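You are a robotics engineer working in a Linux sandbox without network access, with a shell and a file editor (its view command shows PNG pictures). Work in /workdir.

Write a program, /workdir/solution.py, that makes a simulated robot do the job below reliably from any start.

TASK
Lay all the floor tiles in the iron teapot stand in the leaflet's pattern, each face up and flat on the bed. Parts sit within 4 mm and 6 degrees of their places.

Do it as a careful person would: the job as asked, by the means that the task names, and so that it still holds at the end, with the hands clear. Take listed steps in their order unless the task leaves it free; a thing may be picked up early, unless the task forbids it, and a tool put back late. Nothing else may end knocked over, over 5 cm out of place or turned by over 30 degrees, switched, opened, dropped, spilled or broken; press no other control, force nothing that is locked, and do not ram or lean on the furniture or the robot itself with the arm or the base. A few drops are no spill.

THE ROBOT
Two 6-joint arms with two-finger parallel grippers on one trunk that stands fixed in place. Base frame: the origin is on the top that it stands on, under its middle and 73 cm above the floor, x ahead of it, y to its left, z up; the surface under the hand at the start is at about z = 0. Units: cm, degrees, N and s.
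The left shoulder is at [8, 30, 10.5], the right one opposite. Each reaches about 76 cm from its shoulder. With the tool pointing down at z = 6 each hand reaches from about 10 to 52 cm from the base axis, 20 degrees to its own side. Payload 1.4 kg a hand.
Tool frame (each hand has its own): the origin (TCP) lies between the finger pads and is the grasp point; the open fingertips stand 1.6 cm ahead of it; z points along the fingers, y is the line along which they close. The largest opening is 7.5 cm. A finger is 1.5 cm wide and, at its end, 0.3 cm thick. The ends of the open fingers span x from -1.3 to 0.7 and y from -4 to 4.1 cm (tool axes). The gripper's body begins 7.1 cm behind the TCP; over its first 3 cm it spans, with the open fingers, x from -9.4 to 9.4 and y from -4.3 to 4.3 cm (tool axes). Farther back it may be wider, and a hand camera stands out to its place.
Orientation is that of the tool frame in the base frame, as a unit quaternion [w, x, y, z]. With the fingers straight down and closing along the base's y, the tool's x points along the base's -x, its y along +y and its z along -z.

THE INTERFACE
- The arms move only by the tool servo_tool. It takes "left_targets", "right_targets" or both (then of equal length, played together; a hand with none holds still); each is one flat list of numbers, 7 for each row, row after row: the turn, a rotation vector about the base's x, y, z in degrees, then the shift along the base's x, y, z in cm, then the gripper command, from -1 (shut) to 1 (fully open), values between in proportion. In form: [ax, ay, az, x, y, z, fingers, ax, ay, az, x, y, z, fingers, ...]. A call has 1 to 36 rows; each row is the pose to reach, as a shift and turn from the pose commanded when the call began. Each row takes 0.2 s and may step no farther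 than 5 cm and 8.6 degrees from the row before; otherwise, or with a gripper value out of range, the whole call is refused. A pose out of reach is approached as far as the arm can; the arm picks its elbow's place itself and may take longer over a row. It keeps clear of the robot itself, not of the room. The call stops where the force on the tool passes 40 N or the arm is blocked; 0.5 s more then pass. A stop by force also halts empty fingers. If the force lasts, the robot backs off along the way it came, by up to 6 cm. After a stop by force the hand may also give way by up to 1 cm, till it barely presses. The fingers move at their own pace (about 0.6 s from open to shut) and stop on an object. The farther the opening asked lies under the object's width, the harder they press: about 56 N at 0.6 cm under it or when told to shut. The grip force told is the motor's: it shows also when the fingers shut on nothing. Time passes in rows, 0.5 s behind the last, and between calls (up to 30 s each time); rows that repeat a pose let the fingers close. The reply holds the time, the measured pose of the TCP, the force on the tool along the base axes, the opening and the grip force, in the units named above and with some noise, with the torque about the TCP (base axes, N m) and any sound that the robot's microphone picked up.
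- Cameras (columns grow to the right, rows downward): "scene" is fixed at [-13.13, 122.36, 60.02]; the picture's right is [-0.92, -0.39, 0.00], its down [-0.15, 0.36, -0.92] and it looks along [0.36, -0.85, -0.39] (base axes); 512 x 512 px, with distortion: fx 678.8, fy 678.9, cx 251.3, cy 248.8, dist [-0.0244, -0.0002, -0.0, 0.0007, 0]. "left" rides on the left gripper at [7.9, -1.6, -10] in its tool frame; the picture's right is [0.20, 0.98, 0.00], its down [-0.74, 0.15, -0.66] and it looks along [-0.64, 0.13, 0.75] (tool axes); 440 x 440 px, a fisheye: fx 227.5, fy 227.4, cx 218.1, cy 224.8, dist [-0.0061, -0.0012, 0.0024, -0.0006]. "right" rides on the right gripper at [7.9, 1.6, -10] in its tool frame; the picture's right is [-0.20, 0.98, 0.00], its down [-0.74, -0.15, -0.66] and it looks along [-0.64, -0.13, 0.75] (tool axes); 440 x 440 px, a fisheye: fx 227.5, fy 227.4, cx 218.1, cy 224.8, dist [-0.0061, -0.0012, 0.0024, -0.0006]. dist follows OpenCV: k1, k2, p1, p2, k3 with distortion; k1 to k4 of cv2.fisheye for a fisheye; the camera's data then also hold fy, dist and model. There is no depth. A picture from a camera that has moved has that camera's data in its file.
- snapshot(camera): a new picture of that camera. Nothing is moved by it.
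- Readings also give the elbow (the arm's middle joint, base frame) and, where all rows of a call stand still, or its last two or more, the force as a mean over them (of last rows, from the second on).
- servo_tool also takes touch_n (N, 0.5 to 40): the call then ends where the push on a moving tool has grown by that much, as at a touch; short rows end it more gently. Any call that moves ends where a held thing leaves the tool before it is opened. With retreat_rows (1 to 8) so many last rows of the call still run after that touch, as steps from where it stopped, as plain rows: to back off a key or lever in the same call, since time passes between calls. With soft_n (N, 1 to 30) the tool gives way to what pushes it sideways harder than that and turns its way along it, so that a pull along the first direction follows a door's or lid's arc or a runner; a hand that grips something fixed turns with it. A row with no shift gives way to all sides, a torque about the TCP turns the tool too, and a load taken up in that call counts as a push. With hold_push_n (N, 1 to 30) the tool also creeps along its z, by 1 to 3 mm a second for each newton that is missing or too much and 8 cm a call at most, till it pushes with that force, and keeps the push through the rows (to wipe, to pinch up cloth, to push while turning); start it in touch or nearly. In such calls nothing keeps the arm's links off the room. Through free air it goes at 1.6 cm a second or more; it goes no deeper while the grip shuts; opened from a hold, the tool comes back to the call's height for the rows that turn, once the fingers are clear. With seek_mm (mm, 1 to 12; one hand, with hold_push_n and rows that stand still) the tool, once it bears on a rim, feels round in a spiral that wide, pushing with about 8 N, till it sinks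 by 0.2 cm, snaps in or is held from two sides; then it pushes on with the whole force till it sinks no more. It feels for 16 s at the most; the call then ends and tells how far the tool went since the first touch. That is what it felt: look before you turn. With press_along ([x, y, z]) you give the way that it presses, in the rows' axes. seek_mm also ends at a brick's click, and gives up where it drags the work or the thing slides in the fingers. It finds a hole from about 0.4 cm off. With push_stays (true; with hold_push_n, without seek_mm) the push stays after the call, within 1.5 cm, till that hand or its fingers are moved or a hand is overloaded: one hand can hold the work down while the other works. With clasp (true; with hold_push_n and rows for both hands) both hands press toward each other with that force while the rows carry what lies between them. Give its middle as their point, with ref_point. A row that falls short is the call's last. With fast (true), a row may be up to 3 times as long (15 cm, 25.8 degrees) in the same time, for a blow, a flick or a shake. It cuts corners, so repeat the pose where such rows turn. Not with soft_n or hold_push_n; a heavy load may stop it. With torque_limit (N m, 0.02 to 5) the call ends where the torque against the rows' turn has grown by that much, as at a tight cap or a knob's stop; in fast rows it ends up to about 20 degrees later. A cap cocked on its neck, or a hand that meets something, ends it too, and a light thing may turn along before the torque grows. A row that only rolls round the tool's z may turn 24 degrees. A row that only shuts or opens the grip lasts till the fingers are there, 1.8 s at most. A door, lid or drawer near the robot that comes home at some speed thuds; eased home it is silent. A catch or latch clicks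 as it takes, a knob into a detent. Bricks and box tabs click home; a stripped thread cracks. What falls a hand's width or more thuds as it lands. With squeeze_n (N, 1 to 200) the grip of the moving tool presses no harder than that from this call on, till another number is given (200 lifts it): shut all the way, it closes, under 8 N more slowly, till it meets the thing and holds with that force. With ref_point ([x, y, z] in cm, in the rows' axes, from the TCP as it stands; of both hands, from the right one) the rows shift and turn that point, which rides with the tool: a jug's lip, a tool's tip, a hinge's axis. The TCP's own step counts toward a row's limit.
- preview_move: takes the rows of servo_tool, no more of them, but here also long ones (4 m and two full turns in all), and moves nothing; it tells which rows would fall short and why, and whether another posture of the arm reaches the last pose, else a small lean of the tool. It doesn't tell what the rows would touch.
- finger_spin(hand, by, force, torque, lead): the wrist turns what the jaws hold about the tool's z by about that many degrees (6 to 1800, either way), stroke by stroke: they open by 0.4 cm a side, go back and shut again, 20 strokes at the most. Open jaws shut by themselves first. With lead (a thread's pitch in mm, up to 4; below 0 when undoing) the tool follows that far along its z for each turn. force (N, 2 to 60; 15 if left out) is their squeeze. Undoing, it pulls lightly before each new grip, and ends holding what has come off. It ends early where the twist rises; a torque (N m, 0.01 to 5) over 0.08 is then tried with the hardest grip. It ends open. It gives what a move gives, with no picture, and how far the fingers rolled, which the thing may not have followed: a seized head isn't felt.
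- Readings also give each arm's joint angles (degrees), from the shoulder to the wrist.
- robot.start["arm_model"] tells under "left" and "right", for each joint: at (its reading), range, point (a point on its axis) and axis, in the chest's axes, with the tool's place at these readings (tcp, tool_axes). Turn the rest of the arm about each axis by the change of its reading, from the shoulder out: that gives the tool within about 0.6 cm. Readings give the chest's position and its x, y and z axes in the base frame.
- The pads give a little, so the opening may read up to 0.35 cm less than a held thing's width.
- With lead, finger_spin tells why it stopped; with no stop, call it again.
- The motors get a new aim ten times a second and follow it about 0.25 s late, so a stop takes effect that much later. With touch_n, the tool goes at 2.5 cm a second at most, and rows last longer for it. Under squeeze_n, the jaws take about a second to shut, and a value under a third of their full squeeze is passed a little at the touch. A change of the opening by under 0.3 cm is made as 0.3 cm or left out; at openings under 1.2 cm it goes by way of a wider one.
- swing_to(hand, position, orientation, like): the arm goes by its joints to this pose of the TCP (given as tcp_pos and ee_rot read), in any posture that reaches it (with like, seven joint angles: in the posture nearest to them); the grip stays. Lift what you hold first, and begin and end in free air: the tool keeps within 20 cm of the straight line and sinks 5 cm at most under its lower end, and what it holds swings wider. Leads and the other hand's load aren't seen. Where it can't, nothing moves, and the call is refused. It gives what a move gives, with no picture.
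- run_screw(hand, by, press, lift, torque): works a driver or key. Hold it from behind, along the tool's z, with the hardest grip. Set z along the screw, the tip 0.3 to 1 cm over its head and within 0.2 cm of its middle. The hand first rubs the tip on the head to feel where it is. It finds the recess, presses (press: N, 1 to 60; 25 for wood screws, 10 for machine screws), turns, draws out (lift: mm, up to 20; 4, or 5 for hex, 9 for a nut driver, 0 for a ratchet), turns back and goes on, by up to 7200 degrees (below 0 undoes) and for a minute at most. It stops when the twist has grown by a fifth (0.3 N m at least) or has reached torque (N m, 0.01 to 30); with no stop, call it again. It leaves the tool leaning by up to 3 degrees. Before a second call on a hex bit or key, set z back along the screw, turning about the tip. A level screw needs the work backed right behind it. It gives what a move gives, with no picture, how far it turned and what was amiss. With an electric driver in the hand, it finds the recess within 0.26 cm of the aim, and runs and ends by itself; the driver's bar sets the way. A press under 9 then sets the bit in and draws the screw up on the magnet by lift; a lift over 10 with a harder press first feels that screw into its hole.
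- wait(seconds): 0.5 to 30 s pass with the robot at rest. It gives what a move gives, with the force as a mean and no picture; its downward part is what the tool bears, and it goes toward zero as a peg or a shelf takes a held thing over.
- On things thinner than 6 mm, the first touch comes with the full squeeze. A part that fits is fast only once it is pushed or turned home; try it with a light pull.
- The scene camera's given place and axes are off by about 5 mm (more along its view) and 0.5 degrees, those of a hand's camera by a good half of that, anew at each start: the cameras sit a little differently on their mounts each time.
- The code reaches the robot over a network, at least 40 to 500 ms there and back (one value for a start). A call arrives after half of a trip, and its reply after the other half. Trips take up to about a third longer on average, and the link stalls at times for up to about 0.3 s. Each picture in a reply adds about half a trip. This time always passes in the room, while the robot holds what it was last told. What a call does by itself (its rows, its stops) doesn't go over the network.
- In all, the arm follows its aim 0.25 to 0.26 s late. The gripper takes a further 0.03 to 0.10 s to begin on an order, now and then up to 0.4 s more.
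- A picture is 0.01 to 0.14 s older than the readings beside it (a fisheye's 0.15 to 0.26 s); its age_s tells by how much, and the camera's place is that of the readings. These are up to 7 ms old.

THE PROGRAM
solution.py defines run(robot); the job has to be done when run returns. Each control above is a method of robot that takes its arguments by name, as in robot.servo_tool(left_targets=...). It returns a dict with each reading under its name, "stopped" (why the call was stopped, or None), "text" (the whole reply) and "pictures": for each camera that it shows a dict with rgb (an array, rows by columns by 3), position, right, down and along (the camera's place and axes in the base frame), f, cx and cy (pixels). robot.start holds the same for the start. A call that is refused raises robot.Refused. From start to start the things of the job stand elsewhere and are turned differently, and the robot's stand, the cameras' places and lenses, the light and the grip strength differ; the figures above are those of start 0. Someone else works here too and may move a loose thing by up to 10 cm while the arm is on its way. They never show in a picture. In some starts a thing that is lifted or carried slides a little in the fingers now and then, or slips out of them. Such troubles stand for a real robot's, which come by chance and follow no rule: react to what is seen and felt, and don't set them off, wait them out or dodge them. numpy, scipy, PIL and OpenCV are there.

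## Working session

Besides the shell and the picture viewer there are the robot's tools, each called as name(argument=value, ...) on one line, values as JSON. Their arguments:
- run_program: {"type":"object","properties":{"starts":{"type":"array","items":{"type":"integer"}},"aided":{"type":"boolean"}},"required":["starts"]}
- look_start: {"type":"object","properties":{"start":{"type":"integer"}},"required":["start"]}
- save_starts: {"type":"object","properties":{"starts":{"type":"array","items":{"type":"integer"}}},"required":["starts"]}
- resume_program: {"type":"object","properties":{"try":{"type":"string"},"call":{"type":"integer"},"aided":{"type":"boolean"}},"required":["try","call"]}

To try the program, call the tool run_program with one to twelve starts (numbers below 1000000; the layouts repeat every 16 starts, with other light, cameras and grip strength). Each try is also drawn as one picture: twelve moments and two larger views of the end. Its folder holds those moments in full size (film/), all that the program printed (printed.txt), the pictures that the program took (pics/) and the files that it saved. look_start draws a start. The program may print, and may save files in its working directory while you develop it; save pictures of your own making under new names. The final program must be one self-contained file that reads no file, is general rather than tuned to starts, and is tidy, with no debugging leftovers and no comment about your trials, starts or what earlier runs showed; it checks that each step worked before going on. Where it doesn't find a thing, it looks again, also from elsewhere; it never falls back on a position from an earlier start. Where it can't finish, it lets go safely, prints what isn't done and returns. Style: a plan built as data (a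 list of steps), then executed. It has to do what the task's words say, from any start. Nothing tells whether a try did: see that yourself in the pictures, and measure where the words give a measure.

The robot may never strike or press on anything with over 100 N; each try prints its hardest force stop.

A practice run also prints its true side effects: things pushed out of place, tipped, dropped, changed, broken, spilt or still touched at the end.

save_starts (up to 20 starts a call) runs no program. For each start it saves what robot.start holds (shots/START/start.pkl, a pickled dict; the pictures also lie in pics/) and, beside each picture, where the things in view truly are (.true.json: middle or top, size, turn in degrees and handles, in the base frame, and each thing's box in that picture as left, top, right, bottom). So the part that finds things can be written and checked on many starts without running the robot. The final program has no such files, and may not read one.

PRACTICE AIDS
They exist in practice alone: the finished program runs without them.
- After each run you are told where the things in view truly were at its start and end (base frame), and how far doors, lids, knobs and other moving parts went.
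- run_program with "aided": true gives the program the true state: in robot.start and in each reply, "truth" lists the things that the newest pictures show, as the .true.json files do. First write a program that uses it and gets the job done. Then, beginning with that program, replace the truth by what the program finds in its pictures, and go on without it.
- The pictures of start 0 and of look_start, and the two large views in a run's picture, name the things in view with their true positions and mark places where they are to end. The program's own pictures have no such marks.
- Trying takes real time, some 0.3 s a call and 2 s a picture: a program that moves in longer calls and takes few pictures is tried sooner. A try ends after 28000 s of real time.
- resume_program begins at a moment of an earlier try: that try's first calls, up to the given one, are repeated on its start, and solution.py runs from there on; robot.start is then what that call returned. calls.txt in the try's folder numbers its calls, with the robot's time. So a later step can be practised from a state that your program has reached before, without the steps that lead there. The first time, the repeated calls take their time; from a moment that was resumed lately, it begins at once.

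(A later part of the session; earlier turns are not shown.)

```bash
cd /workdir && cat src/80_skills.py src/90_plan.py
```

```text
# ------------------------------------------------------------------------------------ the work

SQUEEZE = 15  # N
FEELING = 0.13 * np.array([0 * X, X, -X, Y, -Y])
# Postures close to an arm's foot, to look from before anything is known:
# the first joint's angle, the fingertips' height, the hand's tilt and its roll.
FIRST_LOOKS = [(-90, 14, 0, 0), (-35, 14, 0, 0), (20, 14, 0, 0), (75, 14, 0, 0), (60, 22, 35, 0),
               (20, 22, 35, 0), (-15, 22, 35, 0), (-50, 22, 35, 0), (-45, 12, 0, -100), (50, 12, 0, 100)]


class Worker:
    """The steps of the job. Each one checks its result and raises Trouble if that is wrong."""

    def __init__(self, robot):
        self.world = World(robot, [Arm(robot, "left", 1), Arm(robot, "right", -1)])
        self.mover = Mover(self.world)
        self.choose = Chooser(self.world, self.mover)
        self.surveys = 0

    # Finding things

    def survey(self):
        """Looks all round from both arms, and learns their errors and where things are."""
        world, mover, views = self.world, self.mover, []
        askew, self.surveys = 12 * ((self.surveys + 1) % 3 - 1), self.surveys + 1

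        def go(arm, q):
            mover.follow(arm, mover.sweep(arm, arm.commanded(), q))
        for arm in world.arms:
            if world.stand:
                mover.park(arm)
            go(arm, arm.posture(arm.joints[0], 17, 14))
            mover.find_aim(arm, arm.commanded())
        for arm in world.arms:
            for heading, up, tilt, roll in FIRST_LOOKS:
                go(arm, arm.posture(heading * DEG, 17, up, tilt * DEG, (roll + askew) * DEG))
                views.append(world.picture(arm))
            go(arm, arm.parked)
        world.learn(views)
        self.count_tiles()

    def looks(self, point, count):
        """Pictures of a point, each from another side."""
        for arm, hand in islice(self.choose.viewpoints(point), count):
            try:
                self.mover.travel(arm, hand)
            except NoWay:
                continue
            if arm.grip < OPEN and not self.world.held(arm):
                arm.set_fingers(OPEN)
            yield self.world.look(arm)

    def confirm(self, tile):
        """Looks at a tile from close by, and forgets it if it isn't there."""
        point = self.world.pose(tile)[:3, 3] + THICK * Z
        for view in self.looks(point, 4 if tile.bearer else 2):
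            if tile.seen_in is view or tile not in self.world.things:
                return
        self.world.forget(tile)

    def find_stand(self):
        world = self.world
        if not any(map(world.shows_stand, self.looks(world.pose(world.stand)[:3, 3], 20))):
            raise Trouble("the stand isn't to be seen")

    def search_near(self, point):
        """Looks at a place from several sides, for tiles that may have fallen onto something."""
        world = self.world
        before = Counter({tile: tile.trust for tile in world.tiles})
        views = list(self.looks(point, 5))
        for tile in world.tiles:
            if (tile.kind in world.lost_at and not tile.bearer and apart(world.pose(tile), shift(point)) < 9
                    and tile.trust - before[tile] < len(views) - 1):
                world.forget(tile)
        for kind in world.missing().elements():
            Seeker(world, world.new_thing(kind), views).find()

    def count_tiles(self):
        """Makes sure of doubtful tiles and looks for missing ones, unless a fallen one may cover them."""
        world, stand = self.world, self.world.pose(self.world.stand)
        near = [apply(stand, x * X + RIM * Z) for x in (-7, 7) if world.counted]
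        afar = [apply(stand @ level(0, 0, n * np.pi / 4), out * X) for out in (40, 22) for n in range(8)]
        for number, point in enumerate(list(world.lost_at.values())):
            if not world.fallen and (number == 0 or world.missing()):
                self.search_near(point)
        while not world.fallen:
            for tile in sorted(world.tiles, key=lambda tile: (tile.trust > 2, -tile.nearest)):
                if world.is_doubtful(tile):
                    self.confirm(tile)
            if not world.missing():
                world.counted, world.lost_at = True, {}
                return self.choose.note_table()
            if near:
                self.search_near(near.pop())
            elif afar:
                list(self.looks(afar.pop(), 1))
            else:
                raise Trouble("not found: " + ", ".join(kind.name for kind in world.missing()))

    # Fetching

    def gather(self):
        """Brings the tiles that lie beyond an upright grip's reach nearer, the nearest first."""
        world, choose = self.world, self.choose

        def distance(tile):
            return choose.reach_of(world.pose(tile))
        for _ in range(50):
            far = sorted((tile for tile in world.loose()
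                          if distance(tile) > 42 and not choose.grips_on(tile)), key=distance)
            if not far:
                return
            if far[0].nearest > CLOSE_UP + 8:
                self.confirm(far[0])
                far[0].nearest = CLOSE_UP
            else:
                self.make_handy(far, PATTERN)
            self.count_tiles()
        raise Trouble("some tiles are still out of reach")

    def make_handy(self, tiles, slots):
        """Moves one of the tiles to where it is better placed for one of the slots."""
        for tile in tiles:
            takes = self.choose.grips_on(tile, SLANTED)
            wanted = {grip: cost for slot in slots if slot.kind is tile.kind
                      for grip, cost in self.choose.grips_in(slot).items()}
            carry = self.choose.aside(tile, takes, wanted) or self.choose.aside(tile, takes)
            if carry:
                self.take(tile, carry.take)
                return self.set_aside(carry)
        for tile in tiles:
            push = self.choose.push(tile)
            if push:
                return self.push(push)
        self.confirm(tiles[0])
        raise Trouble(f"no hand can get at a {tiles[0].kind.name}")

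    def arrive(self, arm, hand, tile):
        """Travels to over a pose and makes sure of the tile there; tells how far off that lies."""
        world, expected = self.world, self.world.pose(tile)
        self.mover.travel(arm, above(arm, hand), hand)
        if world.look(arm) is not tile.seen_in:
            tile.trust = 1
            raise Trouble(f"a {tile.kind.name} isn't to be seen where it lay")
        if not is_near(world.pose(tile), expected, 1.0, 10):
            raise Trouble(f"a {tile.kind.name} doesn't lie as it was last seen")
        return shift((world.pose(tile) - expected)[:3, 3])

    def push(self, push):
        """Draws the shut fingertips along the table, and a tile before them."""
        world, mover, arm, tile = self.world, self.mover, push.arm, push.tile
        tile.failures[arm] += 1
        arm.set_fingers(0, squeeze_n=SQUEEZE)
        start = self.arrive(arm, push.start, tile) @ push.start
        press = 0.2 + 1.4 * np.sin(tilt_of(start)) ** 4
        way = [mover.reach(arm, shift(part * push.stroke) @ start)
               for part in np.linspace(0.05, 1, 24) ** 1.5]
        mover.alight(arm, start)
        mover.trail(arm, [q + mover.by_shoulder(arm, q, press) for q in way])
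        mover.lift_off(arm)
        tile.failures.clear()
        pushed = shift(push.stroke - RUN_UP * unit(push.stroke)) @ world.pose(tile)
        world.put(tile, level(*flatten(pushed)), doubts(1.5, 0.005, 0.02, 20))
        self.confirm(tile)

    def take(self, tile, grip):
        """Pinches a tile by its upper edge, measures how it sits in the fingers and lifts it."""
        world, mover, arm, width = self.world, self.mover, grip.arm, width_of(tile.kind)
        tile.failures[grip] += 1
        arm.grip = OPEN
        self.arrive(arm, world.pose(tile) @ grip.pose(), tile)
        slack = self.choose.slack(grip, tile.kind, world.pose(tile), mover.gauge(arm, [tile]))
        if not slack:
            raise Trouble(f"no room for the fingers at a {tile.kind.name}")
        arm.set_fingers(width + slack)
        if grip.tilt in UPRIGHT or tile in world.fallen:
            mover.settle(arm, mover.reach(arm, world.pose(tile) @ grip.pose()), 0.16, 0.09)
        else:
            mover.alight(arm, world.pose(tile) @ grip.pose())
        arm.set_fingers(0, squeeze_n=SQUEEZE)
        world.loosen(tile, ASKEW if tile in world.fallen else doubts(0.12, 0, 0, 1.5))
        if abs(arm.opening - width) > 0.3 or world.look(arm) is not tile.seen_in:
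            raise Trouble(f"the fingers missed a {tile.kind.name}")
        world.put(tile, world.pose(tile), doubts(0.02, 0.02, 0.3, 0.3), arm)
        mover.lift_off(arm)
        tile.failures.clear()

    def hand_for(self, tile, goal):
        """The pose of the hand that puts the held tile at the goal."""
        return goal @ inv(self.world.pose(tile)) @ self.world.hand(tile.bearer)

    def let_go(self, tile, bearer=None):
        """Leaves the held tile on the table or in the stand, and looks how it lies."""
        world, arm = self.world, tile.bearer
        lying = level(*flatten(world.pose(tile)), BED if bearer else 0.0)
        world.put(tile, lying, SET_DOWN, bearer)
        arm.set_fingers(arm.opening + 0.7)
        self.mover.lift_off(arm)
        arm.set_fingers(OPEN)
        if world.look(arm) is not tile.seen_in:
            self.confirm(tile)
        if tile not in world.things:
            raise Trouble(f"a {tile.kind.name} doesn't lie where it was set down")

    def set_aside(self, carry):
        tile, arm = carry.tile, carry.take.arm
        self.mover.travel(arm, above(arm, carry.goal @ carry.leave.pose()))
        self.world.look(arm)
        if not self.choose.is_free(placed(tile.kind.outline, carry.goal), tile, 0.5):
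            raise Trouble(f"the spot for a {tile.kind.name} is taken")
        self.mover.alight(arm, self.hand_for(tile, tile.kind.turned_like(carry.goal, self.world.pose(tile))))
        self.let_go(tile)

    # Laying

    def lay(self, slot):
        """Puts a tile into the slot unless one is there, and sets it right."""
        world = self.world
        if not world.tile_in(slot):
            self.make_room(slot)
            self.bring(slot)
        for _ in range(3):
            if not world.lies_right(slot, 0.33, 4.5):
                self.set_right(slot)
        if not world.tile_in(slot):
            raise Trouble(f"the {slot} isn't in its place")

    def make_room(self, slot):
        """Pushes back the laid tiles that crowd a slot."""
        for other in PATTERN:
            tile, entry = self.world.tile_in(other), placed(slot.kind.outline, self.choose.way_in(slot))
            if tile and gap(entry, self.world.outline(tile)) < 0.05:
                self.set_right(other)

    def bring(self, slot):
        world, kind = self.world, slot.kind
        for _ in range(8):
            if kind in world.missing():
                raise Trouble(f"a {kind.name} has gone from its place")
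            carry = self.choose.into(slot, world.loose(kind))
            if carry:
                break
            self.make_handy(world.loose(kind), [slot])
        else:
            raise Trouble(f"no grip brings a {kind.name} into its place")
        tile, arm = carry.tile, carry.take.arm
        self.take(tile, carry.take)
        self.mover.travel(arm, above(arm, world.pose(world.stand) @ slot.pose @ carry.leave.pose()))
        self.check_hold(tile)
        self.insert(tile, slot)
        self.centre(tile, slot)
        self.let_go(tile, world.stand)
        if tile.support < 0.95:
            Seeker(world, tile, list(self.looks(world.pose(tile)[:3, 3] + THICK * Z, 3))).check_flat()

    def check_hold(self, tile):
        """Looks at the tile in the fingers and at the stand under it."""
        world = self.world
        view = world.look(tile.bearer)
        slip = world.state[tile.part]
        if tile.seen_in is not view or norm(slip[:3]) > 0.55 or norm(slip[3:]) > 6 * DEG:
            raise Trouble(f"a {tile.kind.name} has slipped in the fingers")
        if not world.shows_stand(view):
            raise Trouble("the stand isn't where it was")

    def hover(self, tile, goal, height):
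        """Settles the held tile where the shoulder alone will lower it to its goal."""
        mover, arm = self.mover, tile.bearer

        def posture():
            low = mover.reach(arm, self.hand_for(tile, goal()))
            return low - mover.by_shoulder(arm, low, height)
        for _ in range(3):
            mover.settle(arm, posture(), 0.05, 0.2)
            self.check_hold(tile)
            miss = untwist(inv(arm.hand(posture())) @ arm.hand(arm.joints))
            if max(norm(miss[:2]), abs(miss[5]) * tile.kind.radius) < 0.07:
                return

    def insert(self, tile, slot):
        """Lowers the held tile into its slot, feeling round for the way in if it catches."""
        world, mover, arm = self.world, self.mover, tile.bearer
        height = BED + THICK + 0.65 - slot.mouth

        def mouth():
            return slot.kind.turned_like(self.choose.way_in(slot), world.pose(tile))
        self.hover(tile, mouth, height)
        mover.sink(arm, height + 0.3)
        for offset in FEELING:
            if self.depth_in(tile, slot) > 0.25:
                break
            mover.unload(arm)
            self.check_hold(tile)
            mover.slide(arm, world.pose(tile), mouth() @ shift(offset))
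            mover.sink(arm, 0.5)
        world.stir()
        self.check_hold(tile)
        if self.depth_in(tile, slot) < 0.2 or apart(world.pose(tile), mouth()) > 1:
            raise Trouble("it doesn't go in")

    def depth_in(self, tile, slot):
        """How far the highest corner of the held tile's underside is below the slot's mouth."""
        return slot.mouth - apply(self.world.pose(tile), raised(tile.kind.outline, 0))[:, 2].max()

    def centre(self, tile, slot):
        """Slides the held tile, just clear of what bore it, to its exact place."""
        world, mover, arm = self.world, self.mover, tile.bearer
        mover.unload(arm)
        for _ in range(2):
            mover.slide(arm, world.pose(tile), world.goal(tile, slot.aim))
            self.check_hold(tile)
            if apart(world.pose(tile), world.goal(tile, slot.aim)) < 0.09:
                break
        if self.depth_in(tile, slot) < 0.1:
            mover.sink(arm, 0.2)
        if self.depth_in(tile, slot) < 0.1:
            raise Trouble("it doesn't go in")
        world.stir()

    def nudge(self, tile, goal):
        """Pushes a tile toward a goal with the shut fingertips; tells whether they found room."""
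        world, mover, push = self.world, self.mover, self.choose.nudge(tile, goal)
        if not push:
            return False
        arm = push.arm
        arm.set_fingers(0, squeeze_n=SQUEEZE)
        start = self.arrive(arm, push.start, tile) @ push.start
        q = mover.reach(arm, start)
        mover.settle(arm, q - mover.by_shoulder(arm, q, 1.7), 0.07, 0.3)
        mover.sink(arm, 1.7)
        mover.unload(arm)
        mover.slide(arm, world.hand(arm), level(*flatten(shift(push.stroke) @ push.start)))
        mover.lift_off(arm)
        arm.set_fingers(OPEN)
        world.stir()
        world.loosen(tile, doubts(0.2, 0, 0, 3))
        return True

    def set_right(self, slot):
        tile = self.world.tile_in(slot)
        if tile and self.nudge(tile, self.world.goal(tile, slot.aim)):
            self.confirm(tile)

    def inspect(self):
        """Looks at every tile in the stand once more, and sets right what isn't."""
        last_seen = {tile: tile.seen_in for tile in self.world.laid}
        for tile, view in last_seen.items():
            if tile.seen_in is view:
                self.confirm(tile)
        for slot in PATTERN:
            self.lay(slot)
        wrong = [str(slot) for slot in PATTERN if not self.world.lies_right(slot, 0.4, 6)]
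        if wrong:
            raise Trouble("not right: " + ", ".join(wrong))

    # After trouble

    def recover(self):
        """Frees the hands, finds the stand and the tiles again and picks up those that have fallen."""
        if not self.world.counted:
            return
        self.raise_hands()
        self.find_stand()
        self.empty_hands()
        for _ in range(6):
            self.count_tiles()
            if not self.world.fallen:
                return
            self.rescue(self.world.fallen[0])
        raise Trouble("a fallen tile can't be picked up")

    def rescue(self, tile):
        """Carries a fallen tile to the bare table, or else pushes it to where it has more room."""
        world, choose = self.world, self.choose
        carry = choose.aside(tile, choose.grips_on(tile) or choose.grips_on(tile, SLANTED))
        if carry:
            self.take(tile, carry.take)
            world.stir()
            self.set_aside(carry)
        else:
            self.nudge(tile, choose.clearing(tile))
            world.forget(tile)

    def raise_hands(self):
        for arm in self.world.arms:
            tile = self.world.held(arm)
            if tile:
                arm.set_fingers(0)
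                if arm.opening < 1:
                    self.world.forget(tile)
            elif arm.opening > arm.grip + 0.5:
                arm.set_fingers(arm.opening + 0.7)
            self.mover.rise(arm)
            if arm.adrift:
                self.mover.regain(arm)

    def empty_hands(self):
        for arm in self.world.arms:
            tile = self.world.held(arm)
            if tile:
                hand = self.hand_for(tile, np.eye(4))
                grip = Grip(arm, round(flatten(hand)[2] / (90 * DEG)) % 4 * 90,
                            round(np.arcsin(hand[2, 0]) / DEG))
                carry = self.choose.aside(tile, {grip: 0})
                if carry:
                    self.set_aside(carry)
                else:
                    self.mover.sink(arm, 2)
                    self.let_go(tile)

    def clear_hands(self):
        self.raise_hands()
        self.empty_hands()
        for arm in self.world.arms:
            self.mover.park(arm)


# ------------------------------------------------------------------------------------ the plan

@dataclass
class Step:
    what: str
    action: object
    arguments: tuple = ()
    tries: int = 16


PLAN = [
    Step("find the stand, the leaflet and the tiles", Worker.survey, tries=3),
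    Step("fetch the far tiles", Worker.gather, tries=20),
    *(Step(f"lay the {slot}", Worker.lay, (slot,)) for slot in PATTERN),
    Step("check the whole pattern", Worker.inspect, tries=4),
]
LAST_STEP = Step("take the hands away", Worker.clear_hands, tries=3)


def carry_out(worker, step):
    for attempt in range(step.tries):
        worker.choose.setbacks = attempt
        try:
            if attempt and step is not LAST_STEP:
                worker.recover()
            step.action(worker, *step.arguments)
            return True
        except Exception as trouble:  # whatever it is, the hands have to end up safe
            print(f"{step.what}: {trouble}")
    return False


def run(robot):
    worker = Worker(robot)
    for number, step in enumerate(PLAN):
        if not carry_out(worker, step):
            print("Not done:", "; ".join(left.what for left in PLAN[number:]))
            break
    if not carry_out(worker, LAST_STEP):
        print("Not done:", LAST_STEP.what)
```

```bash
cd /workdir && cat src/50_world.py src/55_fallen.py
```

```text
# ------------------------------------------------------------------------------------ the world

def doubts(across, up, tilt, yaw):
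    """Standard deviations of a pose, given in cm and degrees."""
    return np.array([across, across, up, tilt * DEG, tilt * DEG, yaw * DEG])


# An arm's errors: camera mount, base, and each joint's offset, sag, backlash and passing wobble.
WOBBLE = np.array([0.07, 0.06, 0.06, 0.1, 0.1, 0.15]) * DEG
ARM_USUAL = np.r_[np.zeros(18), 0, 0.4, 0.1, 1.0, 0.5, 0, 0.1, 0.05, 0.03, 0.06, 0.09, 0.19,
                  np.zeros(6)] * DEG
ARM_DOUBT = np.r_[doubts(0.35, 0.6, 0.4, 0.4), doubts(0.15, 0.4, 0.7, 0.1),
                  np.array([1, 1, 1.2, 2.5, 2.5, 4]) * DEG, np.full(6, 0.5 * DEG), np.full(6, 0.04 * DEG), WOBBLE]
MODEL_DOUBT = doubts(0.01, 0.02, 0.15, 0.05)
LYING, SET_DOWN, ASKEW = doubts(5.0, 0.005, 0.02, 40), doubts(0.15, 0.01, 0.05, 2), doubts(0.1, 0.1, 2, 1.5)
# How far a thing may have moved since it was last seen, and how much better it has to fit for that.
MOVES = [(0.0, 0.0), (0.15, 0.06), (0.4, 0.12), (0.9, 0.2)]
IN_FINGERS = np.array([1, 0.1, 1, 0.15, 0.4, 0.1])
CLOSE_UP = 28  # a picture from as near as this overrules what was known


@dataclass(eq=False)
class Thing:
    """A tile or the stand. Its pose is kept relative to what bears it: table, stand or arm."""
    kind: Kind
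    part: np.ndarray
    bearer: object = None
    anchor: np.ndarray = None
    trust: int = 0
    seen_in: View = None
    support: float = 0.0
    nearest: float = np.inf
    failures: Counter = field(default_factory=Counter)  # of each grip and arm, where it lies now


class World:
    """What is known of the things and of the arms' errors, kept in one Kalman filter."""

    def __init__(self, robot, arms):
        self.robot, self.arms = robot, arms
        self.lenses = {arm: Lens(robot.start["pictures"][arm.name]) for arm in arms}
        self.parts = {arm: np.arange(36) + 36 * n for n, arm in enumerate(arms)}
        self.last_joints = {arm: arm.joints for arm in arms}
        self.start_afresh()

    def start_afresh(self):
        self.state, self.spread = np.tile(ARM_USUAL, 2), np.diag(np.tile(ARM_DOUBT, 2) ** 2)
        self.things, self.leaflet, self.belief, self.counted = [], None, 1.0, False
        self.lost_at = {}  # where a tile of each missing kind was last known to be

    @property
    def stand(self):
        stands = [thing for thing in self.things if thing.kind is STAND]
        return max(stands, key=lambda thing: thing.trust, default=None)

    @property
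    def tiles(self):
        return [thing for thing in self.things if thing.kind is not STAND]

    @property
    def laid(self):
        return [tile for tile in self.tiles if isinstance(tile.bearer, Thing)]

    @property
    def fallen(self):
        """The loose tiles that lie on something else than the table, the highest first."""
        tiles = sorted(self.loose(), key=lambda tile: -self.pose(tile)[2, 3])
        return [tile for tile in tiles if not tile.kind.lies_flat(self.pose(tile), 0)]

    def held(self, arm):
        return next((tile for tile in self.tiles if tile.bearer is arm), None)

    def loose(self, kind=None):
        return [tile for tile in self.tiles
                if not tile.bearer and tile.trust > 1 and kind in (None, tile.kind)]

    def missing(self):
        return NEEDED - Counter(tile.kind for tile in self.tiles if tile.trust > 1)

    def is_doubtful(self, tile):
        surplus = sum(other.kind is tile.kind for other in self.tiles) > NEEDED[tile.kind]
        return tile in self.things and (tile.trust < 3 or (surplus and not tile.bearer))

    def goal(self, tile, place):
        """The pose of a tile at a place in the stand."""
        return tile.kind.turned_like(self.pose(self.stand) @ place, self.pose(tile))

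    def tile_in(self, slot):
        return next((tile for tile in self.laid if tile.kind is slot.kind
                     and apart(self.pose(tile), self.goal(tile, slot.pose)) < 1.8), None)

    def lies_right(self, slot, distance, degrees):
        tile = self.tile_in(slot)
        return tile and is_near(self.pose(tile), self.goal(tile, slot.pose), distance, degrees)

    def hand(self, arm, q=None, drive=0.0, change=0.0):
        """The true pose of a hand: as it stands, or at the joint angles q."""
        if q is None:
            q, drive = arm.joints, arm.drive()
        _, base, offset, sag, backlash, wobble = (self.state + change)[self.parts[arm]].reshape(6, 6)
        true = q + offset + sag * loads(q) - backlash * drive + wobble
        return shift(arm.base) @ twist(base) @ shift(-arm.base) @ arm.hand(true)

    def mount(self, arm, change=0.0):
        return arm.mount @ twist((self.state + change)[self.parts[arm][:6]])

    def camera(self, view, change=0.0):
        return self.hand(view.arm, view.joints, view.drive, change) @ self.mount(view.arm, change)

    def pose(self, thing, change=0.0):
        local = thing.anchor @ twist((self.state + change)[thing.part])
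        if isinstance(thing.bearer, Arm):
            return self.hand(thing.bearer, change=change) @ local
        return self.pose(thing.bearer, change) @ local if thing.bearer else local

    def put(self, thing, frame, doubt, bearer=None):
        """Starts afresh with a thing's pose."""
        self.state[thing.part] = self.spread[thing.part] = self.spread[:, thing.part] = 0
        thing.bearer, thing.anchor = bearer, np.eye(4)
        thing.anchor = inv(self.pose(thing)) @ frame
        self.loosen(thing, doubt)

    def loosen(self, thing, doubt):
        self.spread[thing.part, thing.part] += doubt ** 2

    def stir(self):
        """Allows for the stand and the laid tiles having been touched."""
        self.loosen(self.stand, doubts(0.02, 0, 0, 0.07))
        for tile in self.laid:
            self.loosen(tile, doubts(0.06, 0, 0, 3 / tile.kind.radius))

    def forget(self, thing):
        self.things = [other for other in self.things if other is not thing]
        if self.counted and thing.kind in self.missing():
            self.lost_at.setdefault(thing.kind, np.r_[self.pose(thing)[:2, 3], THICK])

    def new_thing(self, kind):
        taken = {thing.part[0] for thing in self.things}
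        first = next(n for n in range(72, len(self.state) + 6, 6) if n not in taken)
        if first == len(self.state):
            self.state, self.spread = np.pad(self.state, (0, 6)), np.pad(self.spread, (0, 6))
        return Thing(kind, first + np.arange(6))

    def rates(self, predict, parts, frame):
        """How a predicted pose, seen from the frame, changes with the filter's numbers."""
        index, rates = np.unique(np.concatenate(parts)), np.zeros((6, len(self.state)))

        def moved(part):
            return untwist(inv(frame) @ predict(np.bincount(index, part, len(self.state))))
        rates[:, index] = slope(moved, len(index))
        return rates

    def spread_of(self, rates):
        return rates @ self.spread @ rates.T + np.diag(MODEL_DOUBT ** 2)

    def weigh(self, seen, predicted, spread):
        """The step that a sighting asks for and the certainty that it adds; None if it can't be."""
        miss = untwist(inv(seen.pose) @ predicted)
        curvature, pull = self.belief * seen.curvature, self.belief * seen.pull
        gain = inv(np.eye(6) + curvature @ spread)
        step = gain @ (pull - curvature @ miss)
        left = miss + spread @ step
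        surprise = step @ spread @ step + left @ curvature @ left - 2 * pull @ left
        return (step, gain @ curvature) if surprise < 30 else None

    def update(self, rates, step, certainty):
        reach = self.spread @ rates.T
        self.state += reach @ step
        self.spread -= reach @ certainty @ reach.T
        self.spread = (self.spread + self.spread.T) / 2

    def blockers(self, view, thing, place=None):
        """The solids that may hide part of a thing, posed before the camera."""
        found, place = [], self.pose(thing) if place is None else place
        for other in self.things:
            frame = self.pose(other)
            if other is not thing and (other.bearer is view.arm or apart(frame, place)
                                       < thing.kind.radius + other.kind.radius + 4):
                solids = RIM_SOLIDS if other.kind is STAND else [other.kind.solid]
                margin = 0.2 if other.bearer is view.arm else -0.02
                found += [(inv(view.camera) @ frame, solid, margin) for solid in solids]
        return found

    def sight(self, view, thing, start=None):
        """Tries to make out a thing in a picture, where it is thought to be or at start."""
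        def predict(change):
            return inv(self.camera(view, change)) @ self.pose(thing, change)
        kind, blockers, predicted = thing.kind, self.blockers(view, thing), predict(0.0)
        parts = [self.parts[view.arm], thing.part, getattr(thing.bearer, "part", thing.part)]
        rates = self.rates(predict, parts, predicted if start is None else start)
        spread, distance, found = self.spread_of(rates), norm(predicted[:3, 3]), []
        if start is not None:
            guess = view.narrowed(kind.edges, start, spread + np.diag(LYING ** 2))
            guess, moves = guess + np.diag(doubts(0.04 * kind.outline.max(), 0, 0, 2) ** 2), MOVES[:1]
        elif thing.bearer or view.doubt(kind.edges, predicted, spread) < max(5, 150 / distance):
            guess, moves = spread, MOVES if self.counted and distance < CLOSE_UP else MOVES[:1]
            if kind is STAND and self.laid:  # the tiles' edges could be taken for the rim's
                moves = moves[:1]
        else:
            return False
        play = IN_FINGERS if thing.bearer is view.arm else doubts(1, 0, 0, 45 / kind.radius)
        for move, handicap in moves:
            more = rates[:, thing.part] * (move * play) ** 2 @ rates[:, thing.part].T
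            seen = view.fit(kind.edges, predicted if start is None else start, guess + more, blockers,
                            kind.inset, faintest=1 if thing.bearer or kind is STAND else 4)
            lesson = seen and self.weigh(seen, predicted, spread + more)
            if lesson:
                found.append((seen.support - handicap, move, seen, lesson))
                if seen.support > 0.9:
                    break
        if not found:
            return False
        _, move, seen, lesson = max(found, key=lambda fit: fit[0])
        if move:
            needed = 0.85
        elif start is not None:
            needed = 0.72 if thing.trust else 0.8
        else:
            needed = self.support_needed(view, thing, seen)
        if seen.support < needed or not self.looks_like(view, thing, seen, blockers):
            return False
        self.loosen(thing, move * play)
        self.update(rates, *lesson)
        thing.seen_in, thing.trust, view.camera = view, thing.trust + 1, self.camera(view)
        thing.support, thing.nearest = seen.support, min(thing.nearest, distance)
        return True

    def support_needed(self, view, thing, seen):
        """The share of a thing's edges that has to show where they were expected."""
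        if thing.kind is STAND or thing in self.laid + self.fallen:
            return min(0.6 + 0.04 * seen.doubt, 0.72)
        in_shade = apart(self.mount(view.arm) @ seen.pose, np.eye(4)) < 1.5 and view.opening < 5.3
        return 0.45 if thing.bearer else 0.56 + 0.02 * thing.kind.radius if in_shade else 0.85

    @staticmethod
    def looks_like(view, thing, seen, blockers):
        """Whether what lies within the fitted edges has the thing's colour."""
        kind, top = thing.kind, apply(seen.pose, thing.kind.top)
        pixels = view.lens.project(top[view.shows(top, blockers)])
        if not pixels.size:
            return False
        unclear = norm(seen.pose[:3, 3]) < 17 or np.median(sample(view.rgb, pixels).max(1)) > 248
        if kind is STAND or (thing.trust and unclear):  # in the hand's shade, or overexposed
            return True
        tone = sample(view.tone, pixels).mean(0)
        misses = {other: norm((tone - other.tone) * [1, 1.3, 3]) for other in (STAND, *TILES)}
        plain = thing.trust or np.mean(sample(view.colours, pixels) == kind.colour) > 0.65
        return plain and misses[kind] < min(misses.values()) + 0.12

    def picture(self, arm):
        return View(arm, self.lenses[arm], self.robot.snapshot(camera=arm.name)["pictures"][arm.name]["rgb"])

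    def look(self, arm):
        view = self.picture(arm)
        self.study(view)
        return view

    def learn(self, views):
        """Learns the arms' errors and the things' places from the first pictures."""
        self.start_afresh()
        for view in views[1::3]:
            self.find_fingers(view)
        self.belief = 0.05
        for arm in self.arms:
            self.calibrate([view for view in views if view.arm is arm])
        for view in views:
            self.study(view)
        if not self.stand:
            raise Trouble("the stand isn't to be seen")
        self.find_leaflet(views)
        self.belief, self.things = 1.0, [self.stand]
        for view in views:
            self.study(view)

    def calibrate(self, views):
        """Studies an arm's pictures in several orders, as a false find at the outset misleads."""
        before, outcomes = (self.state, self.spread), []
        for first in (2, 3, 5, 9):
            self.state, self.spread, self.things = *map(np.copy, before), []
            for view in views[first:] + views[:first] + views[first:first + 1]:
                self.study(view)
            sightings = sum(thing.trust for thing in self.things if thing.trust > 2)
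            outcomes.append((sightings, self.state, self.spread))
        _, self.state, self.spread = max(outcomes, key=lambda outcome: outcome[0])
        self.things = []

    def study(self, view):
        """Updates the known things from a picture, adds new ones and forgets those that are gone."""
        arm, wobble = view.arm, self.parts[view.arm][-6:]
        kept = 0.9 * np.exp(-norm(view.joints - self.last_joints[arm]) / (25 * DEG))
        self.last_joints[arm] = view.joints
        self.state[wobble] *= kept
        self.spread[wobble] *= kept
        self.spread[:, wobble] *= kept
        self.spread[wobble, wobble] += (1 - kept ** 2) * WOBBLE ** 2
        view.place(self.camera(view), self.mount(arm))
        for thing in sorted(self.things, key=lambda thing: (
                thing.bearer is not arm, thing.kind is not STAND, apart(self.pose(thing), view.camera))):
            if self.top_colours(view, thing).size > 0.15 * len(thing.kind.top):
                self.sight(view, thing)
        self.discover(view)
        for thing in self.things:
            if thing.seen_in is not view and not thing.bearer:
                colours, whole = self.top_colours(view, thing), len(thing.kind.top)
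                if thing.kind is not STAND and (colours == TABLE).sum() > 0.7 * whole:
                    close = apart(self.pose(thing), view.camera) < CLOSE_UP
                    thing.trust = 0 if close else thing.trust - 1
                thing.trust -= thing.trust < 3 and len(colours) == whole
                if thing.trust <= 0:
                    self.forget(thing)

    def top_colours(self, view, thing):
        """The colours that a picture shows where a thing's top should be in sight."""
        top = apply(inv(view.camera) @ self.pose(thing), thing.kind.top)
        shown = view.shows(top)
        if shown.any():
            shown = view.shows(top, self.blockers(view, thing) if thing.kind is not STAND else ())
        return sample(view.colours, view.lens.project(top))[shown]

    def unexplained(self, view, tiles):
        """The part of a picture that shows none of these tiles."""
        rest = view.clear.copy()
        for tile, z in product(tiles, np.linspace(-THICK, 0, 4)):
            border = view.pixels(apply(self.pose(tile), tile.kind.border + z * Z))
            cv2.fillPoly(rest, [np.rint(border).astype(np.int32)], 0)
        return cv2.erode(rest, np.ones((3, 3)))

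    def discover(self, view):
        """Looks for a thing on the table in each patch of colour that no known thing explains."""
        for kind in (STAND, *TILES):
            if not self.wants(view, kind):
                continue
            rest = self.unexplained(view, [tile for tile in self.tiles
                                           if tile.seen_in is view or tile.bearer is view.arm])
            for patch in view.patches(kind, rest, 0.1 if kind is STAND else 0.35):
                fringe = ndimage.maximum_filter(patch, 13) & ~patch & (view.clear > 0)
                if (view.colours[fringe] == TABLE).sum() > 0.2 * fringe.sum():
                    others = (view.colours != TABLE) * 1.3 - 1 if kind is STAND else -1
                    self.adopt(view, kind, view.match(kind, np.where(patch, 1, others) * rest, 0.0))

    def shows_stand(self, view):
        return self.stand and (self.stand.seen_in is view or sum(tile.seen_in is view for tile in self.laid) > 1)

    def wants(self, view, kind):
        """Whether a thing of this kind may be somewhere in a picture where none is known."""
        if kind is STAND:
            return not self.shows_stand(view)
        return not self.counted or kind in self.missing() or any(
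            tile.kind is kind and not tile.bearer and tile.seen_in is not view
            and apart(self.pose(tile), view.camera) < 1.5 * CLOSE_UP
            and self.top_colours(view, tile).size for tile in self.tiles)

    def adopt(self, view, kind, frame):
        """Takes a find for a known thing that lies near it, or else for a new one."""
        start = inv(view.camera) @ frame
        rings = apply(start, np.array([kind.ring, kind.ring + kind.height * Z]))
        around = sample(view.colours, view.lens.project(rings))[:, view.shows(rings[0])]
        bare = (around == TABLE).any(0)
        if (bare.sum() < max(0.35 * len(kind.ring), 0.55 * len(bare))
                or self.on_handle(frame) or self.off_limits(frame, view)):
            return
        for thing in sorted(self.things, key=lambda thing: apart(self.pose(thing), frame)):
            if thing.kind is kind and thing.seen_in is not view and apart(self.pose(thing), frame) < 6:
                if self.sight(view, thing, inv(view.camera) @ kind.turned_like(frame, self.pose(thing))):
                    return
        rivals = [other for other in self.things if not other.bearer
                  and gap(self.outline(other), placed(kind.outline, frame)) < -0.6]
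        if any(other.seen_in is view or norm(start[:3, 3]) > max(other.nearest, CLOSE_UP)
               or (other.kind is STAND and other.trust > 2) for other in rivals if kind is not STAND):
            return
        if any(other.seen_in is view and other.kind is STAND for other in rivals):
            return
        thing = self.new_thing(kind)
        known = next((other for other in rivals if other.kind is kind), None)
        self.put(thing, kind.turned_like(frame, self.pose(known)) if known else frame, LYING)
        before, self.things = self.things, [other for other in self.things if other not in rivals]
        if not self.sight(view, thing, inv(view.camera) @ self.pose(thing)):
            self.things = before
        elif known:  # it has been moved, along with what it bears
            known.part, known.anchor, known.seen_in = thing.part, thing.anchor, view
            known.nearest = thing.nearest
            self.things.append(known)
        else:
            self.things.append(thing)

    def on_handle(self, frame):
        if not self.stand or self.stand.trust < 2:
            return False
        point = (inv(self.pose(self.stand)) @ frame)[:2, 3]
        return abs(point[0]) > 12 and outside(faces(HANDLES), point) < 0

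    def off_limits(self, frame, view):
        """Whether what shows at a place is one of the robot's feet or the leaflet."""
        point = frame[None, :3, 3] + THICK * Z
        if any(outside(faces(foot), point[0, :2]) < 1.5 for foot in FEET):
            return True
        return self.leaflet is not None and hides(faces(apply(self.leaflet, LEAFLET)),
                                                  view.camera[:3, 3], point, 1.5)[0]

    def find_leaflet(self, views):
        """Finds the leaflet, behind the stand, by its white paper and its nine pictures."""
        spots = np.array(list(product(np.arange(-23, 24, 2.0), np.arange(-0.09, 0.88, 0.06))))
        paper = ((abs(spots[:, 0]) < 21) & (spots[:, 1] > 0)
                 & (abs(spots[:, None] - LEAFLET_PICTURES) > [5.5, 0.085]).any(2).all(1))
        points = np.c_[spots[:, 0], 15.3 * spots[:, 1], 26.5 * spots[:, 1], np.ones(len(spots))]
        best = self.pose(self.stand)
        best = best @ level(0, 0, np.pi * (best[:2, 1] @ best[:2, 3] < 0)) @ shift(22 * Y)
        for view in views:
            view.camera = self.camera(view)
        views = sorted(views, key=lambda view: -view.shows(points @ (inv(view.camera) @ best)[:3].T).sum())
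        for steps in np.array([[2.4, 2.2, 6 * DEG], [0.3, 0.4, 1 * DEG]]):
            frames = np.array([best @ level(*steps * n)
                               for n in product(range(-9, 10), range(-6, 7), range(-5, 6))])
            cloud, scores = points @ frames[:, :3].transpose(0, 2, 1), 0
            for view in views[:5]:
                white = blur(view.clear * (2.0 * (view.colours == LIGHT) - 1), steps[0] + 1)
                scores += sample(white, view.pixels(cloud)) @ (paper - paper.mean()) / len(paper)
            best = frames[scores.argmax()]
        self.leaflet_score = scores.max()
        self.leaflet = best if scores.max() > 0.2 else None

    def outline(self, thing):
        return placed(thing.kind.outline, self.pose(thing))

    def find_fingers(self, view):
        """Learns where the camera sits on the hand from the outline of the open fingers."""
        view.clear = view.lens.clear
        predicted = inv(self.mount(view.arm))
        rates = self.rates(lambda change: inv(self.mount(view.arm, change)),
                           [self.parts[view.arm][:6]], predicted)
        seen = view.fit(FINGER_EDGES, predicted, self.spread_of(rates))
        lesson = seen and seen.support > 0.7 and self.weigh(seen, predicted, self.spread_of(rates))
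        if lesson:
            self.update(rates, *lesson)


# ------------------------------------------------------------------------------------ fallen tiles

LEANS = [np.zeros(3), *(THICK * level(0, 0, n * np.pi / 4)[:3, 0] for n in range(8))]
VIEW_SPREAD = np.diag(doubts(0.04, 0.04, 0.2, 0.2) ** 2)


class Seeker:
    """Makes out a tile that may lie at any height and slant, in pictures from several sides."""

    def __init__(self, world, tile, views):
        self.world, self.tile, self.kind, self.views = world, tile, tile.kind, views

    def places(self, view):
        """Level poses at several heights that cover the patches of the tile's colour."""
        world, kind = self.world, self.kind
        rest = world.unexplained(view, [tile for tile in world.tiles
                                        if tile.kind.colour == kind.colour and tile is not self.tile])
        for patch, floor in product(view.patches(kind, rest, 0.2), (0.5, 1.4, 2.3)):
            frame = view.match(kind, 1.0 * patch - view.clear * (view.colours != kind.colour), floor)
            if norm((frame - view.camera)[:3, 3]) < CLOSE_UP and not world.off_limits(frame, view):
                yield frame

    def guesses(self):
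        """Poses to begin with, each with its picture and its spread."""
        slants = np.r_[1 / np.ptp(self.kind.outline, axis=0)[::-1], 0]
        doubt = doubts(0.1 + 0.03 * self.kind.radius, 0.05, 0, 4) + np.r_[0, 0, 0, 0.35 * slants]
        for view in self.views[:3]:
            for place, lean in product(self.places(view), LEANS):
                frame = place @ shift(THICK * Z) @ turn(lean * slants) @ shift(-THICK * Z)
                ray = np.r_[0.35 * unit((inv(frame) @ view.camera)[:3, 3]), 0, 0, 0]
                yield view, frame, np.diag(doubt ** 2) + np.outer(ray, ray)

    def refine(self, views, frame, spread):
        """Fits the tile to one picture after the other: its mean support, pose and spread."""
        world, kind, supports = self.world, self.kind, []
        for view in views:
            blockers = world.blockers(view, self.tile, frame)
            if view.shows(apply(inv(view.camera) @ frame, kind.top)).mean() < 0.4:
                continue
            seen = view.fit(kind.edges, inv(view.camera) @ frame, spread + VIEW_SPREAD, blockers, kind.inset)
            if seen:
                top = apply(seen.pose, kind.top)
                right = view.shows(top, blockers) & (sample(view.colours, view.lens.project(top)) == kind.colour)
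                supports.append(seen.support * min(1, 1.25 * right.sum() / (view.shows(top).sum() + 1)))
                if supports[-1] > 0.5:
                    frame, spread = view.camera @ seen.pose, inv(inv(spread) + 0.1 * seen.curvature)
            else:
                supports.append(0)
        return sum(supports) / max(len(supports), len(views) / 2), frame, spread

    def resting(self, frame):
        """The pose in which the tile would lie flat on the table or the bed, if it nearly does."""
        floors = [floor for floor in (0, BED) if self.kind.lies_flat(frame, floor)]
        inside = outside(faces(placed(STAND_INSIDE, self.world.pose(self.world.stand))), frame[:2, 3]) < 0
        return level(*flatten(frame), BED * inside) if BED * inside in floors else None

    def merit(self, fit):
        support, frame, _ = fit
        return support + 0.06 * (self.resting(frame) is not None)

    def best_pose(self, *expected):
        """The pose that the pictures bear out best, or None if they bear out none."""
        fits = [self.refine([view], *guess) for view, *guess in self.guesses()]
        fits += [(1, frame, np.diag(SET_DOWN ** 2)) for frame in expected]
        for count in (24, 8):
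            fits = [self.refine(self.views, *fit) for _, *fit in sorted(fits, key=self.merit)[-count:]]
        support, frame, _ = max(fits, key=self.merit, default=(0, None, None))
        return frame if support > 0.72 else None

    def find(self):
        """Adds a missing tile to what is known: as laid if it has fallen into a free place."""
        world, tile, frame = self.world, self.tile, self.best_pose()
        if frame is None:
            return
        flat = self.resting(frame)
        world.put(tile, frame, ASKEW)
        if flat is not None:
            in_place = any(slot.kind is self.kind and not world.tile_in(slot)
                           and is_near(flat, world.goal(tile, slot.pose), 0.7, 10) for slot in PATTERN)
            world.put(tile, flat, SET_DOWN, world.stand if in_place else None)
        tile.trust, tile.nearest = 3, CLOSE_UP
        world.things.append(tile)

    def check_flat(self):
        """Makes sure that a laid tile doesn't ride on the rim or on a neighbour."""
        frame = self.best_pose(self.world.pose(self.tile))
        if frame is not None and apply(frame, self.kind.corners)[:, 2].max() > BED + THICK + 0.4:
            self.world.put(self.tile, frame, ASKEW)
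            raise Trouble(f"a {self.kind.name} doesn't lie flat")
```

```bash
cd /workdir && cat dev_log.py dev_run.py dev_drop.py ed.py; cat a16.py; python3 a16.py 019/71:436:461
```

```text
import pickle, time, copy
class Logged:
    def __init__(s,r): s.r=r; s.start=r.start; s.Refused=r.Refused; s.log=[('start',{},r.start,None)]; s.n=0; s.t0=time.time()
    def __getattr__(s,name):
        def f(**kw):
            s.n+=1
            if s.n>2600: raise SystemExit('too long')
            try: rep=getattr(s.r,name)(**kw)
            except s.Refused as e: s.log.append((name,kw,{'text':'REFUSED '+str(e)},None)); raise
            s.log.append((name,kw,rep,None)); s.last=rep; return rep
        return f
    def save(s): pickle.dump(s.log,open('log.pkl','wb')); pickle.dump(LOOKS,open('looks.pkl','wb'))
LOOKS={}
_look=World.look
def _logged_look(w,arm):
    ref=lambda b: b.name if isinstance(b,Arm) else w.things.index(b) if b in w.things else None
    LOOKS[w.robot.n+1]=dict(state=w.state.copy(),spread=w.spread.copy(),leaflet=w.leaflet,arm=arm.name,last=[w.last_joints[a] for a in w.arms],
        arms=[(a.joints,a.aim,a.opening,a.grip) for a in w.arms],things=[(t.kind.name,t.part,ref(t.bearer),t.anchor,t.trust,t.nearest) for t in w.things])
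    return _look(w,arm)
World.look=_logged_look
import traceback,sys
np.set_printoptions(precision=2,suppress=True,linewidth=200)
def six(T): return untwist(T)/[1,1,1,DEG,DEG,DEG]
TRACE=[]; SAID=[]
_print=print
def note(*a): TRACE.append(f'{ROBOT.n:4d} '+' '.join(str(x) for x in a))
def print(*a):
    note('!!',*a); SAID.append(1)
    if len(SAID)<6 or 'Not done' in a[0]: _print(ROBOT.n,' '.join(map(str,a))[:110])
    if sys.exc_info()[1] and not isinstance(sys.exc_info()[1],Trouble): note('TB',traceback.format_exc())
def _desc(w,t): return f'{t.kind.name} {flatten(w.pose(t))/[1,1,DEG]}'
def _err(w,t,F=None):
    S=inv(w.pose(w.stand))@(w.pose(t) if F is None else F); s=min([s for s in PATTERN if s.kind is t.kind],key=lambda s:apart(s.pose,S))
    return np.r_[(S-s.aim)[:3,3],tilt_of(S)/DEG,wrap(flatten(inv(s.pose)@S)[2],t.kind.period)/DEG]
def _hook(cls,name,before=None,after=None):
    f=getattr(cls,name)
    def g(s,*a,**k):
        if before: note(name,before(s,*a))
        r=f(s,*a,**k)
        if after: note('  '+name,after(s,r,*a))
        return r
    setattr(cls,name,g)
_hook(Worker,'take',lambda s,t,g:f'{_desc(s.world,t)} {g.arm.name} {g.degrees} {g.tilt}',lambda s,r,t,g:f'{six(g.pose()@inv(s.hand_for(t,np.eye(4))))} open {g.arm.opening}')
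_hook(Worker,'push',lambda s,p:f'{_desc(s.world,p.tile)} {p.arm.name} tilt {tilt_of(p.start)/DEG:.0f} {p.stroke}')
_hook(Worker,'set_aside',lambda s,c:flatten(c.goal)/[1,1,DEG])
_hook(Worker,'confirm',lambda s,t:_desc(s.world,t),lambda s,r,t:_desc(s.world,t) if t in s.world.things else 'GONE')
_hook(Worker,'check_hold',None,lambda s,r,t:f'{_err(s.world,t)} slip {s.world.state[t.part]/[1,1,1,DEG,DEG,DEG]}')
_hook(Worker,'let_go',None,lambda s,r,t,b=None:f'{_err(s.world,t) if b else ""}')
_in=lambda s,q: _err(s.world,s.world.tile_in(q)) if s.world.tile_in(q) else None
_hook(Worker,'set_right',lambda s,q:f'{q.kind.name} {_in(s,q)}',lambda s,r,q:_in(s,q))
_hook(Worker,'nudge',None,lambda s,r,t,g:f'{r} {(g-s.world.pose(t))[:2,3]}')
_hook(Worker,'rescue',lambda s,t:_desc(s.world,t))
_hook(Worker,'search_near',lambda s,p:p)
_hook(Seeker,'best_pose',None,lambda s,r,*a:s.kind.name+(' none' if r is None else f' {flatten(r)/[1,1,DEG]} z {r[2,3]:.2f} tilt {tilt_of(r)/DEG:.0f}')+' check'*len(a))
def _held(m,a): return [f'{_err(m.world,t)} lag {(a.commanded()-a.joints)/DEG}' for t in m.world.tiles if t.bearer is a]
for _n in ('slide','sink','unload'): _hook(Mover,_n,None,lambda s,r,a,*b:_held(s,a))
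_hook(Worker,'hover',None,lambda s,r,t,g,h:f'goal {_err(s.world,t,g())}')
_hook(Worker,'inspect',None,lambda s,r:' '.join('%.1f,%.1f,%.1f'%tuple(_in(s,q)[[0,1,4]]*[10,10,1]) for q in PATTERN))
_hook(World,'learn',None,lambda s,r,v:f'{len(s.things)} leaflet {s.leaflet_score:.2f} '+'; '.join(_desc(s,t)+str(t.trust) for t in s.things))
_run=run
def run(robot):
    global ROBOT
    ROBOT=Logged(robot)
    try: _run(ROBOT)
    finally:
        _print('real',round(time.time()-ROBOT.t0),'cpu',round(time.process_time())); open('trace.txt','w').write('\n'.join(TRACE)+'\n'); ROBOT.save()
# forced drops: each slot's first carry is let go somewhere on the way or at the hover
_rng=np.random.default_rng(); DROP={'at':None,'done':set()}
_bring=Worker.bring
def bring(s,slot):
    if slot not in DROP['done'] and _rng.random()<PDROP: DROP['done'].add(slot); DROP['at']=_rng.choice(['way','way','hover']); DROP['slot']=slot
    else: DROP['done'].add(slot)
    return _bring(s,slot)
Worker.bring=bring
_follow=Mover.follow
def follow(s,arm,way):
    t=s.world.held(arm)
    if t and DROP['at']=='way':
        DROP['at']=None; way=way[:max(2,int(len(way)*_rng.uniform(.15,1)))]; T=arm.targets
        def targets(h,o):
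            d=T(h,o); v=d[arm.name+'_targets']
            for i in (-1,-8,-15)[:len(v)//7]: v[i]=2*(arm.opening+.8)/OPEN-1
            return d
        arm.targets=targets
        try: _follow(s,arm,way)
        finally: del arm.targets
        raise Trouble('FORCED DROP way '+_desc(s.world,t))
    return _follow(s,arm,way)
Mover.follow=follow
_hover=Worker.hover
def hover(s,t,*a):
    if DROP['at']=='hover':
        DROP['at']=None
        if _rng.random()<.5: _hover(s,t,*a)
        t.bearer.set_fingers(t.bearer.opening+.8); raise Trouble('FORCED DROP hover '+_desc(s.world,t))
    return _hover(s,t,*a)
Worker.hover=hover
PDROP=.6
_gather=Worker.gather
def gather(s):
    if 'flip' not in DROP:
        DROP['flip']=1; a=s.world.arms[0]; q=np.array([0,55,30,20,90,0])*DEG
        if s.mover.gauge(a)(q,OPEN)>6:
            s.mover.park(s.world.arms[1]); s.mover.swing(a,q); q2=q+np.array([0,15.9,-32.5,16.6,0,0])*DEG
            a.raise_elbow(q2); note('flip',a.joints/DEG); a.adrift=True; raise Trouble('FORCED FLIP')
    return _gather(s)
Worker.gather=gather
def sub(f,*pairs):
    import glob
    f=glob.glob(f'/workdir/src/{f}*')[0] if isinstance(f,int) else f; s=open(f).read()
    for a,b in zip(pairs[::2],pairs[1::2]):
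        assert s.count(a)==1,(f,s.count(a),a[:80]); s=s.replace(a,b)
    open(f,'w').write(s)
def cut(f,a,b,new):
    "replace from a up to (not including) b"
    import glob
    f=glob.glob(f'/workdir/src/{f}*')[0] if isinstance(f,int) else f; s=open(f).read(); assert s.count(a)==1,(f,s.count(a),a); i=s.index(a); j=s.index(b,i+1) if b else len(s)
    open(f,'w').write(s[:i]+new+s[j:])
from t6 import *
def show(run,lo,hi):
    M=moves(run); L,K=data(run)
    for n in range(lo,hi):
        if n in M:
            a,c,q,rep=M[n]; print(n,len(L[n][1][a.name+'_targets'])//7,'cmd',a.hand(c)[:3,3],'at',a.hand(q)[:3,3],'lag',(c-q)/DEG,rep[a.name+'_gripper_width'],(q/DEG).round() if n==hi-1 else '')
        elif n in K:
            k,w,v=restore(run,n); h0=w.hand(v.arm); w.study(v); print(n,'look hand z',h0[2,3].round(2),w.hand(v.arm)[2,3].round(2))
if __name__=='__main__':
    for s in sys.argv[1:]:
        r,lo,hi=s.split(':'); print(s); show(r.replace('/','_start'),int(lo),int(hi))
019/71:436:461
436 look hand z 9.02 8.97
437 2 cmd [ 28.78 -13.6    8.95] at [ 28.67 -13.53   8.87] lag [ 0.07 -1.    0.95 -0.98  0.41 -0.71] 0.0 
439 11 cmd [ 45.06 -34.63   5.49] at [ 45.1  -34.73   5.85] lag [-0.21  0.7  -0.33  0.22 -0.7   0.3 ] 0.0 
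440 look hand z 5.63 5.69
441 4 cmd [ 45.43 -34.61   3.53] at [ 45.46 -34.67   3.61] lag [-0.18 -0.67  1.14 -1.06 -0.55  0.25] 0.0 
442 28 cmd [ 45.43 -34.61   3.53] at [ 45.35 -34.53   3.49] lag [-0.2  -0.15  0.09 -0.23 -0.25 -0.24] 0.0 
443 28 cmd [ 45.42 -34.66   3.53] at [ 45.24 -34.58   3.35] lag [-0.13 -0.17 -0.2  -0.15 -0.07 -0.07] 0.0 
444 28 cmd [ 45.48 -34.67   3.62] at [ 45.25 -34.57   3.39] lag [-0.1  -0.12 -0.4  -0.06  0.06 -0.09] 0.0 
445 28 cmd [ 45.54 -34.7    3.69] at [ 45.4  -34.62   3.61] lag [-0.04 -0.17  0.07 -0.36  0.11 -0.18] 0.0 
446 5 cmd [ 44.97 -34.68   1.1 ] at [ 45.07 -34.61   2.01] lag [-0.03  1.27  0.18 -0.43  0.11 -0.18] 0.0 
447 1 cmd [ 44.84 -34.67   0.58] at [ 45.01 -34.62   1.79] lag [-0.02  1.72  0.19 -0.46  0.11 -0.18] 0.0 
448 1 cmd [ 44.77 -34.67   0.34] at [ 45.02 -34.56   1.8 ] lag [-0.11  1.92  0.47 -0.7   0.1  -0.19] 0.0 
449 1 cmd [ 44.74 -34.67   0.22] at [ 45.01 -34.57   1.8 ] lag [-0.09  2.08  0.5  -0.75  0.09 -0.18] 0.0 
450 1 cmd [ 45.31 -34.69   2.52] at [ 45.03 -34.61   1.84] lag [-0.03 -1.26  0.3  -0.55  0.11 -0.18] 0.0 
451 1 cmd [ 45.34 -34.69   2.64] at [ 45.03 -34.57   1.86] lag [-0.09 -1.46  0.38 -0.66  0.09 -0.18] 0.0 
452 1 cmd [ 45.36 -34.69   2.76] at [ 45.01 -34.61   1.86] lag [-0.03 -1.64  0.36 -0.68  0.11 -0.19] 0.0 
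453 1 cmd [ 45.39 -34.69   2.88] at [ 45.1  -34.58   2.15] lag [-0.1  -1.32  0.28 -0.56  0.09 -0.18] 0.0 
454 28 cmd [ 44.36 -33.93   2.44] at [ 44.37 -33.98   2.26] lag [-0.02 -0.3   0.03  0.08 -0.2  -0.1 ] 0.0 
455 28 cmd [ 44.23 -33.82   2.47] at [ 44.17 -33.86   2.33] lag [-0.07 -0.28  0.05 -0.1  -0.3  -0.13] 0.0 
456 7 cmd [ 44.74 -33.95   4.52] at [ 44.47 -33.88   3.46] lag [-0.09 -1.55 -0.2   0.01  0.   -0.17] 0.0 
457 4 cmd [ 44.45 -33.96   6.42] at [ 44.33 -33.88   5.82] lag [-0.05 -0.64 -0.45  0.31  0.13 -0.17] 0.0 
458 2 cmd [ 44.45 -33.96   6.42] at [ 44.31 -33.87   5.81] lag [-0.11 -0.62 -0.52  0.32  0.05 -0.18] 7.47 
460 8 cmd [ 40.13 -26.3    9.93] at [ 40.7  -26.48   9.35] lag [ 0.33 -1.89  1.42 -0.03  0.13  1.  ] 7.47 [ 6. 30. 71. 81. 91.  3.]
```

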